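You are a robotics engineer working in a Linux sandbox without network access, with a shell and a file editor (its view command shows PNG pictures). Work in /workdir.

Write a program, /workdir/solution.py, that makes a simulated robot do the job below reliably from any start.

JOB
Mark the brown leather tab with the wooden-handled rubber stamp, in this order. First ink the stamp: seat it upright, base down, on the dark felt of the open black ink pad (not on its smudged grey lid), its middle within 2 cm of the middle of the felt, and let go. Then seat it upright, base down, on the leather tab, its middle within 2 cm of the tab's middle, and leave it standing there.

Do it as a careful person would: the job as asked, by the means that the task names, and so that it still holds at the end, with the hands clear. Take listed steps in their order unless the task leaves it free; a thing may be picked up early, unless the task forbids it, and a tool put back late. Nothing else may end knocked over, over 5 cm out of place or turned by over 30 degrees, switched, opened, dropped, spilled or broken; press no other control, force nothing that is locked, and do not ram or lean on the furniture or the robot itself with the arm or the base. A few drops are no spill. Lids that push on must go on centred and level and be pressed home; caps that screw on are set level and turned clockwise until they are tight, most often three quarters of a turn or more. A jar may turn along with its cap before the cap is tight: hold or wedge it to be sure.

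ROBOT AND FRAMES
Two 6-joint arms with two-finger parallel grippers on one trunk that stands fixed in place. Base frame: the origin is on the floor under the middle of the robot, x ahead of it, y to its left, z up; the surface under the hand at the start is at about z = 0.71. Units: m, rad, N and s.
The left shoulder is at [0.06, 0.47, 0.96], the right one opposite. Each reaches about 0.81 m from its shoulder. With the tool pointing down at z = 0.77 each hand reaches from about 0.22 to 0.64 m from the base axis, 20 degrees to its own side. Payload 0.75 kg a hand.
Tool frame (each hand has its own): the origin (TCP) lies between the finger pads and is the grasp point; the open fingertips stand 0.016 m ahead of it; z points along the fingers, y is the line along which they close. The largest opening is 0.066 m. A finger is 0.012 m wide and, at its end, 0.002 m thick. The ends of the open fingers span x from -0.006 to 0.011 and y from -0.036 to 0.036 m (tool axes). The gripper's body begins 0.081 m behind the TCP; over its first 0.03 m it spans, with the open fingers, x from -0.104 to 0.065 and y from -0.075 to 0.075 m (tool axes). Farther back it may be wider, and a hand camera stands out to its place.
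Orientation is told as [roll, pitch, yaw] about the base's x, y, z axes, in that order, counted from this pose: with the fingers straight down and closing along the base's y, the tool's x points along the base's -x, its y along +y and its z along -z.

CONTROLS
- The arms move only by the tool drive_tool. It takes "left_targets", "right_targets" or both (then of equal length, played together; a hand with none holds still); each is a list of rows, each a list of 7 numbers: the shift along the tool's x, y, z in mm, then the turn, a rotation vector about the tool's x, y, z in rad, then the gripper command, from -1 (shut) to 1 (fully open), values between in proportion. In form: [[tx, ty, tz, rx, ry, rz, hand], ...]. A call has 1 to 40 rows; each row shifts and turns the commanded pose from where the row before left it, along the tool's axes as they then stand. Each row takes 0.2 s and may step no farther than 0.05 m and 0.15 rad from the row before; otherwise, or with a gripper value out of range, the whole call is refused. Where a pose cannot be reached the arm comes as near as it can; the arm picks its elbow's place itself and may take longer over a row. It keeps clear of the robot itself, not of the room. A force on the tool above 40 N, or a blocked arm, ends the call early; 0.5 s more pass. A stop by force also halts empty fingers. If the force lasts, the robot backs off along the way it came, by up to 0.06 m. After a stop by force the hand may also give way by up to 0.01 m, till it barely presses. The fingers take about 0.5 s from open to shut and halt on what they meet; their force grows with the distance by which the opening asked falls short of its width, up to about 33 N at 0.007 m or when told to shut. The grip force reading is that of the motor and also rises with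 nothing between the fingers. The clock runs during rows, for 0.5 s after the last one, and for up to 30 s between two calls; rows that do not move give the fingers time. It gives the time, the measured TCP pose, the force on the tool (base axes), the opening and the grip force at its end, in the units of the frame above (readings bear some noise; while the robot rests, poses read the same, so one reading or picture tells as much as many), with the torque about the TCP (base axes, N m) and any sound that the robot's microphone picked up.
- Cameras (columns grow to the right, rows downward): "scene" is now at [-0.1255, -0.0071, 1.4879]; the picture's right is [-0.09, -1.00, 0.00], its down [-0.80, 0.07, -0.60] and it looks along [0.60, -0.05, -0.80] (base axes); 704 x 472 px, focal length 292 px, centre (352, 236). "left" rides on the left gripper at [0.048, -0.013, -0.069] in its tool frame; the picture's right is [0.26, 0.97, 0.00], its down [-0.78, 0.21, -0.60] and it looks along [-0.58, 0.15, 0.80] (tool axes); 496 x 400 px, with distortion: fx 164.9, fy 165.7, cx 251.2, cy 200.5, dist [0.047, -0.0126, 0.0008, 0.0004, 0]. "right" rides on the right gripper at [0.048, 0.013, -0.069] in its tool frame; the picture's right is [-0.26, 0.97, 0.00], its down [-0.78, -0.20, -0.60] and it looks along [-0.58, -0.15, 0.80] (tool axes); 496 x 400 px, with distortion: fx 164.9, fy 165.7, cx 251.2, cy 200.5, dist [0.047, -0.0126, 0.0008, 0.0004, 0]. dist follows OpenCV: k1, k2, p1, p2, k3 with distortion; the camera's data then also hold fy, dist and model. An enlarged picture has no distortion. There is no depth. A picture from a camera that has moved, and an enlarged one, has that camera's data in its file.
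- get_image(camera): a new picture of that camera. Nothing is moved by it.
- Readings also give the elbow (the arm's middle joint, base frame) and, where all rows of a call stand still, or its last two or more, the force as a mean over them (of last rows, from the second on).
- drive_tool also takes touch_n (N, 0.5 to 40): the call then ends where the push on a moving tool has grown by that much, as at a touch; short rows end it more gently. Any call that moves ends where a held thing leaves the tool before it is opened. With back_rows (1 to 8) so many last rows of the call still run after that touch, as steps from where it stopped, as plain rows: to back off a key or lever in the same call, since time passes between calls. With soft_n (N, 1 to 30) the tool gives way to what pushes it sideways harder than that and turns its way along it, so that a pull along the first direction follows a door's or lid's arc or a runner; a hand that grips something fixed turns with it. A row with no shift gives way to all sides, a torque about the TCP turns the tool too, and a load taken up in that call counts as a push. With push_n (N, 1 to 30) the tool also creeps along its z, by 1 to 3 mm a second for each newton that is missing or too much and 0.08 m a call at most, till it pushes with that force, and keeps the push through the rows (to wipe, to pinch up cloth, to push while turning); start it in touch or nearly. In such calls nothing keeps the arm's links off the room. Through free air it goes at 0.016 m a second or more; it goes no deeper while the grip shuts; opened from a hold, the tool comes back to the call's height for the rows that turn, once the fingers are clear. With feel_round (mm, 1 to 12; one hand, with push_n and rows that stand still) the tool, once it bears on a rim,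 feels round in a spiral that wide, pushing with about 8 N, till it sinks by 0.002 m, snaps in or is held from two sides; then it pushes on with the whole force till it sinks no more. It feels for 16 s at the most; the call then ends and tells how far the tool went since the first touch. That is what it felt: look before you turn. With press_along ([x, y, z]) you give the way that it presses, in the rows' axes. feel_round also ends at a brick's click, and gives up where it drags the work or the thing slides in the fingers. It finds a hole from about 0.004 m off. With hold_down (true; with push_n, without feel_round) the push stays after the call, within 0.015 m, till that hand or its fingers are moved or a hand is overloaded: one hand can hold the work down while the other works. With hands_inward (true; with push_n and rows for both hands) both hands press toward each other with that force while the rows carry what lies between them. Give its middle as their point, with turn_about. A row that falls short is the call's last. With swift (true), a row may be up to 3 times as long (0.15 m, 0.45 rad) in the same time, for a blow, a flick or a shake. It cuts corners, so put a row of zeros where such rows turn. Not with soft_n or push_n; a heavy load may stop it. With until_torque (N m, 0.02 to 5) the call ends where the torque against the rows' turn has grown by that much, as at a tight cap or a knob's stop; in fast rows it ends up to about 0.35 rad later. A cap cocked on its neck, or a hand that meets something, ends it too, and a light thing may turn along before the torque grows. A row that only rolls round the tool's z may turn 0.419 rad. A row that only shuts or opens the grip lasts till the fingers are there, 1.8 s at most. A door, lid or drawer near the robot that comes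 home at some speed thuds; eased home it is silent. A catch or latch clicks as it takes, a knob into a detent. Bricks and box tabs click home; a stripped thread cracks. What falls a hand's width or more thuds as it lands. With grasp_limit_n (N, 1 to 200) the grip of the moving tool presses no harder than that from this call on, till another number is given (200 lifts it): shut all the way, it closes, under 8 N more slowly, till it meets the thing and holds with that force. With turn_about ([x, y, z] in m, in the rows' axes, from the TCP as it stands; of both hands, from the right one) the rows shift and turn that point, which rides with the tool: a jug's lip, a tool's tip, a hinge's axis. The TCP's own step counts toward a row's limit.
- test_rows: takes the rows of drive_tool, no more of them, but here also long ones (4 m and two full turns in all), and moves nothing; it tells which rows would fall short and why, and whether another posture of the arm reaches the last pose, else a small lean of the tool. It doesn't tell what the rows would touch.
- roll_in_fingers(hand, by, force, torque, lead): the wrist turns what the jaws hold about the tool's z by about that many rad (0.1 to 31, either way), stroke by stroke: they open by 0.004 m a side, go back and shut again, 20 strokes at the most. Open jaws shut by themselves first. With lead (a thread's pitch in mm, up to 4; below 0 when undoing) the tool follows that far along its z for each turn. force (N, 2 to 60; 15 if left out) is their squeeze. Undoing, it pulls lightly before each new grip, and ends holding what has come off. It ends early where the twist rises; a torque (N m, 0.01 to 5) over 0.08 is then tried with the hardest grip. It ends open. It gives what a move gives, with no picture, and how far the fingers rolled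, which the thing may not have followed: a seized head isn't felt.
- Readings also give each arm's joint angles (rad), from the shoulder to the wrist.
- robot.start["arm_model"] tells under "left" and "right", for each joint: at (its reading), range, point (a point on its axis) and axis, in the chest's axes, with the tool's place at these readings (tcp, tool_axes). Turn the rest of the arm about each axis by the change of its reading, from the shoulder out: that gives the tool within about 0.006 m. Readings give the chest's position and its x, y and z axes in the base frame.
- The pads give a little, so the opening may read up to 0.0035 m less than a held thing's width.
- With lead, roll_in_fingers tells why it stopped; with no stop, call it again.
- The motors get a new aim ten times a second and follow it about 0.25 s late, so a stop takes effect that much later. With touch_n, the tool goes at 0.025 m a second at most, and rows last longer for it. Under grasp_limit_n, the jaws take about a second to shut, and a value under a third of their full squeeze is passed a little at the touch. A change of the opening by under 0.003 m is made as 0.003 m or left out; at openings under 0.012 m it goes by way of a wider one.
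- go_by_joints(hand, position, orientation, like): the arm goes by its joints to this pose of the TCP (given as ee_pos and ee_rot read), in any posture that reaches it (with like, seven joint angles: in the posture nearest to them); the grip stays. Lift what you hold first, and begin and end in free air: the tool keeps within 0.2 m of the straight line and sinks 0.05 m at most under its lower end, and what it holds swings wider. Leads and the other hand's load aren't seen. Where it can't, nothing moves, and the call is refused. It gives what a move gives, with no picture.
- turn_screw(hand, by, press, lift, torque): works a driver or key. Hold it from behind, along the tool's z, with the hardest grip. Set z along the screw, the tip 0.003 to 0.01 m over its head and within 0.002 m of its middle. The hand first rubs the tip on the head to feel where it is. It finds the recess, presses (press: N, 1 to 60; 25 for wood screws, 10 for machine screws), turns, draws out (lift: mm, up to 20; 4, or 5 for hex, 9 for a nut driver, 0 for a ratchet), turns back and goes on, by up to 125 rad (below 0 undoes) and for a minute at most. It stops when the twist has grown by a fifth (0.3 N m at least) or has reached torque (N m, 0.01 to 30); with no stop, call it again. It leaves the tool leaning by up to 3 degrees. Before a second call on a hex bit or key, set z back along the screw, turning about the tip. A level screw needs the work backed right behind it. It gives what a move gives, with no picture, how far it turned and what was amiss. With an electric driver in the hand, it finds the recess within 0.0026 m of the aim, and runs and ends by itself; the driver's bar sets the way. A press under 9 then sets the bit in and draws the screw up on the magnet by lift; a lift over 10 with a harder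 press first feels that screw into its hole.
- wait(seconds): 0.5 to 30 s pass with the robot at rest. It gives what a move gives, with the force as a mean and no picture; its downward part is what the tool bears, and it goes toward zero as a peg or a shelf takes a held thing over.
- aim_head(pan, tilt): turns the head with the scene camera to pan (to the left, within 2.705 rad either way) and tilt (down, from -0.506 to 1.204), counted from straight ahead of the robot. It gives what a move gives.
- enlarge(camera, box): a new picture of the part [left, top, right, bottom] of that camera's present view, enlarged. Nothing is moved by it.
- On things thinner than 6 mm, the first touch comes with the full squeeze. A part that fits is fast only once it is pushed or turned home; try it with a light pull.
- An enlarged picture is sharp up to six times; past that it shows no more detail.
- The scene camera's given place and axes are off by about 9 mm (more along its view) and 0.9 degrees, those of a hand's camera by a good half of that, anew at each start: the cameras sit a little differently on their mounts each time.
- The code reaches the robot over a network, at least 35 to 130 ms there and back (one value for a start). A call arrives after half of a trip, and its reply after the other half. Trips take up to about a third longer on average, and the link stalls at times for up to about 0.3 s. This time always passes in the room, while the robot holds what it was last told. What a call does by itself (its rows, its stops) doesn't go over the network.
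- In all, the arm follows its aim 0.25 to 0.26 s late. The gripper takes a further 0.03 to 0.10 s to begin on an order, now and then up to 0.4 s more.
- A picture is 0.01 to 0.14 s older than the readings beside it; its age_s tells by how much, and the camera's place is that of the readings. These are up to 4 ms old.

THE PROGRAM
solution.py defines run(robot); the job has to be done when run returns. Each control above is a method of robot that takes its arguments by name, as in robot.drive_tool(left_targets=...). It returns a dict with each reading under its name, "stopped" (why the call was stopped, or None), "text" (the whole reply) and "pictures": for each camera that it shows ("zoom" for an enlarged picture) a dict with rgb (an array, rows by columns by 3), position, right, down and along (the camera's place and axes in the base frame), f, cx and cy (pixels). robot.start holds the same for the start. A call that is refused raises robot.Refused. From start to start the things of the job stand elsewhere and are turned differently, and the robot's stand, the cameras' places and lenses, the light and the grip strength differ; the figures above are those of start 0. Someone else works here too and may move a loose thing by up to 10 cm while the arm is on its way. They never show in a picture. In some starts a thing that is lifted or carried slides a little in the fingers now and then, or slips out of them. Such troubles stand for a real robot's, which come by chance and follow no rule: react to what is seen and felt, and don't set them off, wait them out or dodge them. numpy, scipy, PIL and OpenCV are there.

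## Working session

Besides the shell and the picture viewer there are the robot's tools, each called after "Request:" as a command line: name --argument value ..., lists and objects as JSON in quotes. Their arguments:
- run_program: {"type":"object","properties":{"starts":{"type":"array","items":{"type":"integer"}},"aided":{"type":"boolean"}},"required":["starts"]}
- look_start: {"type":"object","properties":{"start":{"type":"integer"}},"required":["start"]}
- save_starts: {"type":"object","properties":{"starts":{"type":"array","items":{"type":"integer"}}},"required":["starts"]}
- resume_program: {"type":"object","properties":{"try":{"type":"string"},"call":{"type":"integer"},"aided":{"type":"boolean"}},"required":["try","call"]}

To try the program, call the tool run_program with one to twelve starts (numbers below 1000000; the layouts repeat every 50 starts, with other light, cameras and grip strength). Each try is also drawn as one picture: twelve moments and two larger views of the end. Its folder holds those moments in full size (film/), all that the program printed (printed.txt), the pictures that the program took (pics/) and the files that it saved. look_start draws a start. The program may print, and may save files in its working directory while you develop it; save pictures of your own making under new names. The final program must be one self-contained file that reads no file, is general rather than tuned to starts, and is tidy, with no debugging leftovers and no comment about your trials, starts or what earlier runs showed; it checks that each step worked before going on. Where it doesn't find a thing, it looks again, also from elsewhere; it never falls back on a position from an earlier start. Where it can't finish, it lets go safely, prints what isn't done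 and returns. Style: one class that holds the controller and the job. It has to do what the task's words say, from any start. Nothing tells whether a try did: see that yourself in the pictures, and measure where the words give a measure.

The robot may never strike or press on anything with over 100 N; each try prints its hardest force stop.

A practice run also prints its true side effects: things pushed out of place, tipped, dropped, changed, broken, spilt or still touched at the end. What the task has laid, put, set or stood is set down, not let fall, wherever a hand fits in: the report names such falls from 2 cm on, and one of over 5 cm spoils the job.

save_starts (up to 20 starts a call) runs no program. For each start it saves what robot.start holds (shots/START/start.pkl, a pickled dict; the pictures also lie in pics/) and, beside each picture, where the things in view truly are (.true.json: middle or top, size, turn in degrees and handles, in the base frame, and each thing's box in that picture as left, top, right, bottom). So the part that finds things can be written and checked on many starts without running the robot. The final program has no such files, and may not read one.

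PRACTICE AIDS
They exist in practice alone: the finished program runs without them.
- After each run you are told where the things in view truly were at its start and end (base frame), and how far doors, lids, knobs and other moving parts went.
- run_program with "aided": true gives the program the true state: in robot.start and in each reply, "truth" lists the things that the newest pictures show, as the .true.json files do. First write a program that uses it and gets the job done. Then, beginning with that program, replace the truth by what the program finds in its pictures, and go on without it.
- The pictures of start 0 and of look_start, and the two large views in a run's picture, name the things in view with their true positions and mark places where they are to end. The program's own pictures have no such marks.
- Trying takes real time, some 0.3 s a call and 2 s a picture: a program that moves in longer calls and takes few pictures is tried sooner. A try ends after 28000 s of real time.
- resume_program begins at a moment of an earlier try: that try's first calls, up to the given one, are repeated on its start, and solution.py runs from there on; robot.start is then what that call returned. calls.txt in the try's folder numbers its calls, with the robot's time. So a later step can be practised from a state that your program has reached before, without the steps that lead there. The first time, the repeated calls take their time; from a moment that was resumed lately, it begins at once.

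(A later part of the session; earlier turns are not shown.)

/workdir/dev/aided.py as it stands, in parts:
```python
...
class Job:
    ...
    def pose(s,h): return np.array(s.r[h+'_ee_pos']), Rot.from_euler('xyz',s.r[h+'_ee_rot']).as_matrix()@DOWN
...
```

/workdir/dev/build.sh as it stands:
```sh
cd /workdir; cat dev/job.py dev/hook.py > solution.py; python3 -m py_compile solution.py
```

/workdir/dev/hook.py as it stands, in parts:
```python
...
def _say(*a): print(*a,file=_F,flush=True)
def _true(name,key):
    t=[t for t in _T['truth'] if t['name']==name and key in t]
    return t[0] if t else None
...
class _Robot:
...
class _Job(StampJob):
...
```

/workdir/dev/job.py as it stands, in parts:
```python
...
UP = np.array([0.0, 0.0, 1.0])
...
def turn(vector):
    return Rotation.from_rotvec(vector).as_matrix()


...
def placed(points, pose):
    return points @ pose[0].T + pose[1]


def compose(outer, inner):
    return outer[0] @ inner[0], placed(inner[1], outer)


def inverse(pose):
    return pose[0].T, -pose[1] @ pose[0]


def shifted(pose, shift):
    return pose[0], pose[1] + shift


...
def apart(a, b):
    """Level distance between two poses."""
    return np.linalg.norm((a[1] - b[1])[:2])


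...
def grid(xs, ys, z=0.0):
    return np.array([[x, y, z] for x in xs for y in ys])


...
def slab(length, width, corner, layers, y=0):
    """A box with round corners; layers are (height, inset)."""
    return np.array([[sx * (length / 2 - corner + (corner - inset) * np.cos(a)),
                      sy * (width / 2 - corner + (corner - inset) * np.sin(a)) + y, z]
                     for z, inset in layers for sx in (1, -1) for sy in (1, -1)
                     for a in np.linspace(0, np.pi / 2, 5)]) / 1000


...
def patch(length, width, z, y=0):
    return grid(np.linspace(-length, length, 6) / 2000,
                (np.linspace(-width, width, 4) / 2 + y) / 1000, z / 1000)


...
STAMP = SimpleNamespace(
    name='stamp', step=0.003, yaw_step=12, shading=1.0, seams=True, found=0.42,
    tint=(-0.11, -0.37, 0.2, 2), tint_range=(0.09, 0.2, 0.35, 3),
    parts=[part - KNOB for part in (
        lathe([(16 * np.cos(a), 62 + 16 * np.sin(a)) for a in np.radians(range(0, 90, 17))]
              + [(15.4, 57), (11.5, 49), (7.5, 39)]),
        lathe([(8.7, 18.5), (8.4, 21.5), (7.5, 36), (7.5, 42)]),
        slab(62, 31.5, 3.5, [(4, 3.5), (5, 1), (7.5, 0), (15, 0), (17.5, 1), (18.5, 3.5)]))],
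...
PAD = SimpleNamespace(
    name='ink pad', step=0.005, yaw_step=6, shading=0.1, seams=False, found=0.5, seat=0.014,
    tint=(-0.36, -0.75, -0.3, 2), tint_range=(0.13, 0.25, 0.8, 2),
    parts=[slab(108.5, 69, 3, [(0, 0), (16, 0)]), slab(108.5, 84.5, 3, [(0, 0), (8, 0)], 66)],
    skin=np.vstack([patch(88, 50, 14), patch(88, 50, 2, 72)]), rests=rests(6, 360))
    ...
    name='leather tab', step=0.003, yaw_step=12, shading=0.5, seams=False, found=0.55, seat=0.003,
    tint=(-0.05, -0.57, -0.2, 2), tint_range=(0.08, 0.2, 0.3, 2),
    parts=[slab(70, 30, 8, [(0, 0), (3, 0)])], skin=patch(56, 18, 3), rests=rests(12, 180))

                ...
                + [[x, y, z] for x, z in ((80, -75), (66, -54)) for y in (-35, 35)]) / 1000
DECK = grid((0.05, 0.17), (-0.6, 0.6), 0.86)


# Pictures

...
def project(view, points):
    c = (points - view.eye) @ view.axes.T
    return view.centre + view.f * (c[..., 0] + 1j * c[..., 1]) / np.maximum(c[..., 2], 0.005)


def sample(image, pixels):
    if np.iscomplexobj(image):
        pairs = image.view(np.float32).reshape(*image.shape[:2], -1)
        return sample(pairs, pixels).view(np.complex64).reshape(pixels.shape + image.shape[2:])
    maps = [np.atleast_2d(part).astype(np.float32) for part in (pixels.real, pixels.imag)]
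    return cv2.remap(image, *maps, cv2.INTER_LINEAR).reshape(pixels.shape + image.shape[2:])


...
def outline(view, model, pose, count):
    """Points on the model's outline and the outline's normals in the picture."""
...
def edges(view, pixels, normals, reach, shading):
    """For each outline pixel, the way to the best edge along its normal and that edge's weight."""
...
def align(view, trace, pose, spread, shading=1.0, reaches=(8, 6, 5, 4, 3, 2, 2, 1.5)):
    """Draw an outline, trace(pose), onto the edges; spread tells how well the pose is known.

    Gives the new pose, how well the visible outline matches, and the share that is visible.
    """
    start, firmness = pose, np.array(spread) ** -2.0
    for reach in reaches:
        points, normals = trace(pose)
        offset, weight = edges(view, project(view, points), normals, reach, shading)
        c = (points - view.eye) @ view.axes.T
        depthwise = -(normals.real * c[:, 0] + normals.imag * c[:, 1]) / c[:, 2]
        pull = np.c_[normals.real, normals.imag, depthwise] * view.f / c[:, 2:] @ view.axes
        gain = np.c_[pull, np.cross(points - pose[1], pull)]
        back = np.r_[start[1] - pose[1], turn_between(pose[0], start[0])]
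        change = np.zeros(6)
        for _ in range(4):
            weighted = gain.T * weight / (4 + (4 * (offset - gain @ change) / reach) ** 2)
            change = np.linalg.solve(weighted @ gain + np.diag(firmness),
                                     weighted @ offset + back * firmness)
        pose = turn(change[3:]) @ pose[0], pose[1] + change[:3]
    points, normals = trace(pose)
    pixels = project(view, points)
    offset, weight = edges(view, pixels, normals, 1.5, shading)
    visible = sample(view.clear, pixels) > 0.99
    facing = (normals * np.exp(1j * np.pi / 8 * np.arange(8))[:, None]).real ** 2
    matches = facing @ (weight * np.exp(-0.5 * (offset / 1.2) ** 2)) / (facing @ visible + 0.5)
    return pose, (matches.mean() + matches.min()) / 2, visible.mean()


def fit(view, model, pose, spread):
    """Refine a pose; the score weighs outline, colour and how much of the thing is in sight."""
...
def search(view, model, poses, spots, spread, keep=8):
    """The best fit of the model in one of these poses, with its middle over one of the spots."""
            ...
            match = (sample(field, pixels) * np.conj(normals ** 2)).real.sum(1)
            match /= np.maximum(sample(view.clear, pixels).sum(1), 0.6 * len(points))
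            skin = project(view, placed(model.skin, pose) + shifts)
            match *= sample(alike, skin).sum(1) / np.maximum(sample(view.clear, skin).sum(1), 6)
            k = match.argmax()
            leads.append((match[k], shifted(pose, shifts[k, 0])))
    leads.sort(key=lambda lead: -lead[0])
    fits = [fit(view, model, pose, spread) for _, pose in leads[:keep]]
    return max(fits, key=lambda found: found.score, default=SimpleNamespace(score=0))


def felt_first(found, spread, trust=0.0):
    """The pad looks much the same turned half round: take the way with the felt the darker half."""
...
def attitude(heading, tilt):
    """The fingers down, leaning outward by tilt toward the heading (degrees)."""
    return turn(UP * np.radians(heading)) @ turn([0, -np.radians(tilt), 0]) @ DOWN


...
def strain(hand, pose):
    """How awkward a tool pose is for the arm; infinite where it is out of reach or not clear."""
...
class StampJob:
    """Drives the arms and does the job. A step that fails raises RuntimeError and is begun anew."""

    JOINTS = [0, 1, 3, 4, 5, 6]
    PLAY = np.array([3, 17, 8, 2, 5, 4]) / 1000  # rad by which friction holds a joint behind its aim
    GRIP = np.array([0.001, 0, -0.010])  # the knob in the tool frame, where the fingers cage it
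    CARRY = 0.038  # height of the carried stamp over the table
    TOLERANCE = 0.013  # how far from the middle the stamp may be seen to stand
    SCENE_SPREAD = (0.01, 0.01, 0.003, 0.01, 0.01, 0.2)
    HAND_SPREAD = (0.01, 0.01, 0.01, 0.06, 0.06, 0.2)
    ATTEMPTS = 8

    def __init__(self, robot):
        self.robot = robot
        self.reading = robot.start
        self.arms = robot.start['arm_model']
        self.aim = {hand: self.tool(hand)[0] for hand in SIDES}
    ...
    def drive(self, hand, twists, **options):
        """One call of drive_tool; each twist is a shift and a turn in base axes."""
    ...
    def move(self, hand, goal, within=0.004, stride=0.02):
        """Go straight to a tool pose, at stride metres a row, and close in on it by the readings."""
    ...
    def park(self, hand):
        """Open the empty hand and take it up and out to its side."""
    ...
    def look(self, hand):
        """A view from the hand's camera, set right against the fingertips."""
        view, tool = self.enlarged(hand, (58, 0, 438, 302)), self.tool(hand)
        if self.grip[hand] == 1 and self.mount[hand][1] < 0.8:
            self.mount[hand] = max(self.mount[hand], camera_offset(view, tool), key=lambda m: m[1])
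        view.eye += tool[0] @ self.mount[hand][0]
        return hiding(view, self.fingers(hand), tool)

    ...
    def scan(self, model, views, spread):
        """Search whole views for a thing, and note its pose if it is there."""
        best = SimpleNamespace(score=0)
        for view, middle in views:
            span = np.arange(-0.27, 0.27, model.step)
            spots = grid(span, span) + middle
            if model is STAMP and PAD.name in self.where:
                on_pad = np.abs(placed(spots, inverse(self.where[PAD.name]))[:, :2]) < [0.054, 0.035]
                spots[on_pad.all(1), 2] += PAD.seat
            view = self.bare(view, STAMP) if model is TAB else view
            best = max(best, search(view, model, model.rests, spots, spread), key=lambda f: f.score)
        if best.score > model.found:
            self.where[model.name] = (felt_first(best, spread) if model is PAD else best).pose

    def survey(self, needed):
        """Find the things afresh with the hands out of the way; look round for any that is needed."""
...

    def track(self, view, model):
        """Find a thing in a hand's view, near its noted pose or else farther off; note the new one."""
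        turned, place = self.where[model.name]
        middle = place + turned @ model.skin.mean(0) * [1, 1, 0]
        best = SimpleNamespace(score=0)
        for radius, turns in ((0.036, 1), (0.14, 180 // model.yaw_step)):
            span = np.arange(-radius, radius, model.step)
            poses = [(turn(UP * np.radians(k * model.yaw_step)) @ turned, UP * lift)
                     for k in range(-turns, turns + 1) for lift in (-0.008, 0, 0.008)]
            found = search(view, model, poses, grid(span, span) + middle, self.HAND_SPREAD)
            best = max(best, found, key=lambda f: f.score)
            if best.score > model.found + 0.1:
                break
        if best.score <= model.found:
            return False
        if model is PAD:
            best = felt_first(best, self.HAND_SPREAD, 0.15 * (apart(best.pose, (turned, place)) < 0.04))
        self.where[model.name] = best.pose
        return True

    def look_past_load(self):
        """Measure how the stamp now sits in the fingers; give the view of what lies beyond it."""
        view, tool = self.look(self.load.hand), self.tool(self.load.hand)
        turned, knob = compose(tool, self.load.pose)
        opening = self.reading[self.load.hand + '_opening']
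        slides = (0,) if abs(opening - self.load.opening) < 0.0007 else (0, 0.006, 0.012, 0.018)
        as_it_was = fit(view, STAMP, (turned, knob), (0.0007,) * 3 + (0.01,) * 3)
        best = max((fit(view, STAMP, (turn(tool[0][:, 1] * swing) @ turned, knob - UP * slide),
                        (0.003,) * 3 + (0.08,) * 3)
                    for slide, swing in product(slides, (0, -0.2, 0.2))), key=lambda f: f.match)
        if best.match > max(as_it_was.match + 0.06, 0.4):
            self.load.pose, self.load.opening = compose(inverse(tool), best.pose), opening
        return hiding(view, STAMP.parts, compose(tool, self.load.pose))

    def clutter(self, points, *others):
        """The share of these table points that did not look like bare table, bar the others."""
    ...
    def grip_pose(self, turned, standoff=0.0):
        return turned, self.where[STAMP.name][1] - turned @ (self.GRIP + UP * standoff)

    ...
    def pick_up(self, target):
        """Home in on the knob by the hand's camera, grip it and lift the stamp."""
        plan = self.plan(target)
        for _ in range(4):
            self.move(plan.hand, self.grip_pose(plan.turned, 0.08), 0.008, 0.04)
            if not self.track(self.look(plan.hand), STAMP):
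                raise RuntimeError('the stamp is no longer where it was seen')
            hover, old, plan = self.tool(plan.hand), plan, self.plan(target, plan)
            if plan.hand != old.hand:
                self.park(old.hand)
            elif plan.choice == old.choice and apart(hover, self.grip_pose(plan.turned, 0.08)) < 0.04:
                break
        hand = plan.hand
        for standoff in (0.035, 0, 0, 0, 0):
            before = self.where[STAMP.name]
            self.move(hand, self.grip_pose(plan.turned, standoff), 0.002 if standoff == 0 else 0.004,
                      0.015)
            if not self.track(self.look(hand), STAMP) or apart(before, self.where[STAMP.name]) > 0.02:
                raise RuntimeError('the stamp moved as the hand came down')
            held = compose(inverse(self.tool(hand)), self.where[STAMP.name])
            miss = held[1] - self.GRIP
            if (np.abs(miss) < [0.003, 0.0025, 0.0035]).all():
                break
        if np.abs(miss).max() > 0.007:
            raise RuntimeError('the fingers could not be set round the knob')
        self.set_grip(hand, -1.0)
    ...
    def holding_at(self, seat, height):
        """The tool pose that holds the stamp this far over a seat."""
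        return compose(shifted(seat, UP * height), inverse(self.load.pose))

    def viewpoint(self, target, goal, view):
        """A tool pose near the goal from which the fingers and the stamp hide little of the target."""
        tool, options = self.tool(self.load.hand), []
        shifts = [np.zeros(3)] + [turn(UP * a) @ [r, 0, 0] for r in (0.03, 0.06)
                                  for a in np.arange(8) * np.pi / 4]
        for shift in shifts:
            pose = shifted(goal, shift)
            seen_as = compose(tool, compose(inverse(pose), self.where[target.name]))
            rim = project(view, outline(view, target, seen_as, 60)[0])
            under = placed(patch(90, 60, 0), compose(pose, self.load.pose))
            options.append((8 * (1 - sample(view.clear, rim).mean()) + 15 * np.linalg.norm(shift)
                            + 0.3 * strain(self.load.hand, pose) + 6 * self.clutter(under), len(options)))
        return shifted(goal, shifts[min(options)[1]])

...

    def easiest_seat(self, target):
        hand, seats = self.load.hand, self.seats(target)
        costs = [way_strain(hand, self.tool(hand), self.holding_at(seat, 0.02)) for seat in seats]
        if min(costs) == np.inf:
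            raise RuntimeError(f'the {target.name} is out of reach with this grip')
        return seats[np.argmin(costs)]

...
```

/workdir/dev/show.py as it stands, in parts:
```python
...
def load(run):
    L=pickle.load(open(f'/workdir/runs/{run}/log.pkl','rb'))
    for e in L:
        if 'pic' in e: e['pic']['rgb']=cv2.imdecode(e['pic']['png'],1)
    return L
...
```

```bash
cd /workdir; python3 - <<'E'
s=open('dev/job.py').read()
def rep(a,b,n=1):
    global s
    assert s.count(a)>=1,a
    s=s.replace(a,b)
rep("slab(70, 30, 8, [(0, 0), (3, 0)])","slab(69.7, 29.7, 8.3, [(2, 0), (3, 0)])")
rep("(11.5, 49), (7.5, 39)]","(11.5, 49), (6.8, 39)]")
rep("(7.5, 36), (7.5, 42)]","(6.6, 33), (6.6, 42)]")
rep("tint=(-0.11, -0.37, 0.2, 2), tint_range=(0.09, 0.2, 0.35, 3)","tint=(-0.11, -0.39, 0.1, 2), tint_range=(0.09, 0.18, 0.5, 3)")
rep("tint=(-0.05, -0.57, -0.2, 2)","tint=(-0.06, -0.62, -0.2, 2)")
rep("SCENE_SPREAD = (0.01, 0.01, 0.003,","SCENE_SPREAD = (0.01, 0.01, 0.005,")
rep("""    offset, weight = edges(view, pixels, normals, 1.5, shading)
""","""    leeway = max(1.2, 0.0006 * view.f / np.linalg.norm(pose[1] - view.eye))
    offset, weight = edges(view, pixels, normals, 1.25 * leeway, shading)
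""")
rep("(offset / 1.2) ** 2","(offset / leeway) ** 2")
a=s.index("    def track(self"); b=s.index("    def look_past_load")
s=s[:a]+'''    def track(self, view, model):
        """Find a thing in a hand's view, near its noted pose or else farther off; note the new one."""
        turned, place = self.where[model.name]
        middle = place + turned @ model.skin.mean(0) * [1, 1, 0]

        def within(radius, turns):
            span = np.arange(-radius, radius, model.step)
            poses = [(turn(UP * np.radians(k * model.yaw_step)) @ turned, UP * lift)
                     for k in range(-turns, turns + 1) for lift in (-0.008, 0, 0.008)]
            return search(view, model, poses, grid(span, span) + middle, self.HAND_SPREAD)

        best = within(0.036, 1)
        near = best.score > model.found or (best.match > 0.7 and best.score > 0.3)
        if best.score < model.found + 0.15:
            far = within(0.14, 180 // model.yaw_step)
            if far.score > max(model.found, best.score + 0.1 * near):
                best, near = far, False
            elif not near:
                return False
        if model is PAD:
            best = felt_first(best, self.HAND_SPREAD, trust=0.2 * near)
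        self.where[model.name] = best.pose
        return True

'''+s[b:]
rep("default=SimpleNamespace(score=0))","default=NOTHING)")
rep("best = SimpleNamespace(score=0)","best = NOTHING")
rep("DECK = grid((0.05, 0.17), (-0.6, 0.6), 0.86)\n","DECK = grid((0.05, 0.17), (-0.6, 0.6), 0.86)\n\nNOTHING = SimpleNamespace(score=0, match=0)\n")
a=s.index("        plan = self.plan(target)\n        for _ in range(4):"); b=s.index("        hand = plan.hand\n        for standoff")
s=s[:a]+'''        plan = self.plan(target)
        for _ in range(4):
            hover, before = self.grip_pose(plan.turned, 0.08), self.where[STAMP.name]
            self.move(plan.hand, hover, 0.008, 0.04)
            if not self.track(self.look(plan.hand), STAMP):
                raise RuntimeError('the stamp is no longer where it was seen')
            if apart(before, self.where[STAMP.name]) < 0.055:
                # A small difference lies in the cameras, and holds for the target too.
                error = (self.where[STAMP.name][1] - before[1]) * [1, 1, 0]
                self.where[target.name] = shifted(self.where[target.name], error)
            old, plan = plan, self.plan(target, plan)
            if plan.hand != old.hand:
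                self.park(old.hand)
            elif plan.choice == old.choice and apart(before, self.where[STAMP.name]) < 0.025:
                break
'''+s[b:]
a=s.index("    def viewpoint(self"); b=s.index("    def easiest_seat")
s=s[:a]+'''    def viewpoint(self, target, goal, view, tried):
        """A new tool pose near the goal from which the fingers and the stamp hide little of the target."""
        hand, tool = self.load.hand, self.tool(self.load.hand)

        def cost(pose):
            seen_as = compose(tool, compose(inverse(pose), self.where[target.name]))
            rim = outline(view, target, seen_as, 40)[0] + grid((-0.01, 0.01), (-0.01, 0.01))[:, None]
            under = placed(patch(90, 60, 0), compose(pose, self.load.pose))
            return (10 * (1 - sample(view.clear, project(view, rim)).mean()) + 15 * apart(pose, goal)
                    + 0.3 * strain(hand, pose) + 6 * self.clutter(under)
                    + 20 * sum(apart(pose, other) < 0.05 for other in tried))

        ring = [turn(UP * a) @ [r, 0, 0] for r in (0.03, 0.06) for a in np.arange(12) * np.pi / 6]
        return min([goal] + [shifted(goal, shift) for shift in ring], key=cost)

    def bring_over(self, target):
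        """Carry the stamp over the target, following it if it has been moved; give the seat."""
        hand, height = self.load.hand, self.CARRY - target.seat
        view, tried = self.look_past_load(), []
        for _ in range(7):
            expected = self.where[target.name]
            spot = self.viewpoint(target, self.holding_at(self.easiest_seat(target), height), view, tried)
            self.move(hand, spot, 0.005)
            view = self.look_past_load()
            if not self.track(view, target):
                tried.append(spot)
                if len(tried) == 3:
                    break
            elif apart(expected, self.where[target.name]) < 0.02:
                self.move(hand, self.holding_at(self.easiest_seat(target), height - 0.008), 0.004, 0.015)
                view, expected = self.look_past_load(), self.where[target.name]
                close = fit(view, target, expected, (0.004, 0.004, 0.003, 0.02, 0.02, 0.05))
                if close.match > 0.55 and close.visible > 0.25:
                    self.where[target.name] = close.pose
                else:
                    self.track(view, target)
                if apart(expected, self.where[target.name]) < 0.012:
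                    return self.easiest_seat(target)
        raise RuntimeError(f'the {target.name} is no longer where it was seen')

'''+s[b:]
open('dev/job.py','w').write(s)
E
cat > dev/exp1.py <<'E'

def run(robot):
    global _J
    np.set_printoptions(suppress=True,linewidth=200)
    if 'arm_model' not in robot.start: robot.start['arm_model']=pickle.load(open('/workdir/shots/1/start.pkl','rb'))['arm_model']; _say('no arm model')
    r=_Robot(robot); _T['truth']=robot.start.get('truth') or []
    j=_J=_Job(r)
    def rep(tag):
        j.look(h); t=_true('rubber stamp','handles'); T=j.tool(h)
        _say(tag,'tilt',t['tilt'],'foot',t['foot_top_z'],'knob',((np.ravel(t['handles'])-T[1])@T[0]*1000).round(1),'open',j.reading[h+'_opening'],j.reading[h+'_gripper_force'])
    try:
        j.robot.aim_head(pan=0.,tilt=.97); j.survey([STAMP])
        S=j.where['stamp']; h='left'
        ax=S[0][:,2]; head=np.degrees(np.arctan2(ax[1],ax[0])); head=(head+90)%180-90
        R=attitude(head,0); j.GRIP=np.array([.001,0,.004]); _say(head,strain(h,j.grip_pose(R)))
        for so in(.08,.035,.008,0):
            j.move(h,j.grip_pose(R,so),.002,.03 if so>.05 else .015); j.track(j.look(h),STAMP)
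        rep('at')
        j.grip[h]=-1.; j.drive(h,[np.zeros(6)]*8,grasp_limit_n=2); rep('shut')
        for k in range(4):
            j.move(h,shifted(j.tool(h),UP*.02),.004,.005); rep('up%d'%k)
        j.drive(h,[np.zeros(6)]*8,grasp_limit_n=1); rep('1N')
    except Exception: _say(traceback.format_exc())
    finally: pickle.dump(_LOG,open('log.pkl','wb'))
E
cat dev/job.py dev/hook.py dev/exp1.py > solution.py; tail -5 runs/005_start1/calls.txt | cut -c1-200
```

```text
26 26.8 s drive_tool
27 29.7 s drive_tool
28 29.8 s get_image
29 30.0 s enlarge
30 30.1 s enlarge
```

Request:
resume_program --try "005_start1" --call 30 --aided true

```text
start 1: the program ran to its end; ended at 82 s after 35 calls; force stops 0; side effects: bundle stamp is still touched; picture: runs/009_start1/film.png
truly, at the start (base frame, m): rubber stamp middle [0.356, 0.182, 0.749], turned -90.0 degrees; ink pad top [0.421, -0.088, 0.724], turned 152.0 degrees; middle of the leather tab top [0.269, -0.265, 0.713], turned -132.0 degrees; leather tab middle [0.269, -0.265, 0.712], turned 138.0 degrees; ink pad middle [0.404, -0.12, 0.718], turned 152.0 degrees; snap fastener middle [0.528, -0.151, 0.712], turned -56.0 degrees; snap fastener middle [0.539, -0.168, 0.712], turned -53.0 degrees; zip bag middle [0.546, -0.091, 0.711], its own corners [[0.508, -0.129, 0.711], [0.566, -0.141, 0.711], [0.584, -0.058, 0.711], [0.525, -0.046, 0.711]], 100% lying open; snap tray middle [0.582, 0.123, 0.734], turned -90.0 degrees
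truly, at the end (base frame, m): rubber stamp middle [0.292, 0.083, 0.787], turned -98.0 degrees; ink pad top [0.421, -0.088, 0.724], turned 152.0 degrees; middle of the leather tab top [0.269, -0.265, 0.713], turned -132.0 degrees; ink pad middle [0.404, -0.12, 0.718], turned 152.0 degrees; snap tray middle [0.582, 0.123, 0.734], turned -90.0 degrees; leather tab middle [0.269, -0.265, 0.712], turned 138.0 degrees; zip bag middle [0.546, -0.091, 0.711], its own corners [[0.508, -0.129, 0.711], [0.566, -0.141, 0.711], [0.584, -0.058, 0.711], [0.525, -0.046, 0.711]], 100% lying open; snap fastener middle [0.528, -0.151, 0.712], turned -56.0 degrees; zip bag middle [0.587, 0.324, 0.742], its own corners [[0.593, 0.386, 0.738], [0.532, 0.354, 0.746], [0.578, 0.264, 0.739], [0.64, 0.299, 0.745]], 100% lying open; zip bag middle [0.564, 0.36, 0.741], its own corners [[0.513, 0.407, 0.749], [0.507, 0.322, 0.732], [0.611, 0.313, 0.747], [0.618, 0.398, 0.739]], 100% lying open; zip bag middle [0.526, 0.423, 0.741], its own corners [[0.582, 0.434, 0.737], [0.532, 0.482, 0.746], [0.47, 0.414, 0.746], [0.524, 0.369, 0.746]], 100% lying open; zip bag middle [0.644, 0.325, 0.741], its own corners [[0.689, 0.363, 0.734], [0.62, 0.378, 0.739], [0.601, 0.29, 0.749], [0.671, 0.277, 0.753]], 100% lying open; bag wad middle [0.604, 0.386, 0.726], turned -93.0 degrees
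```

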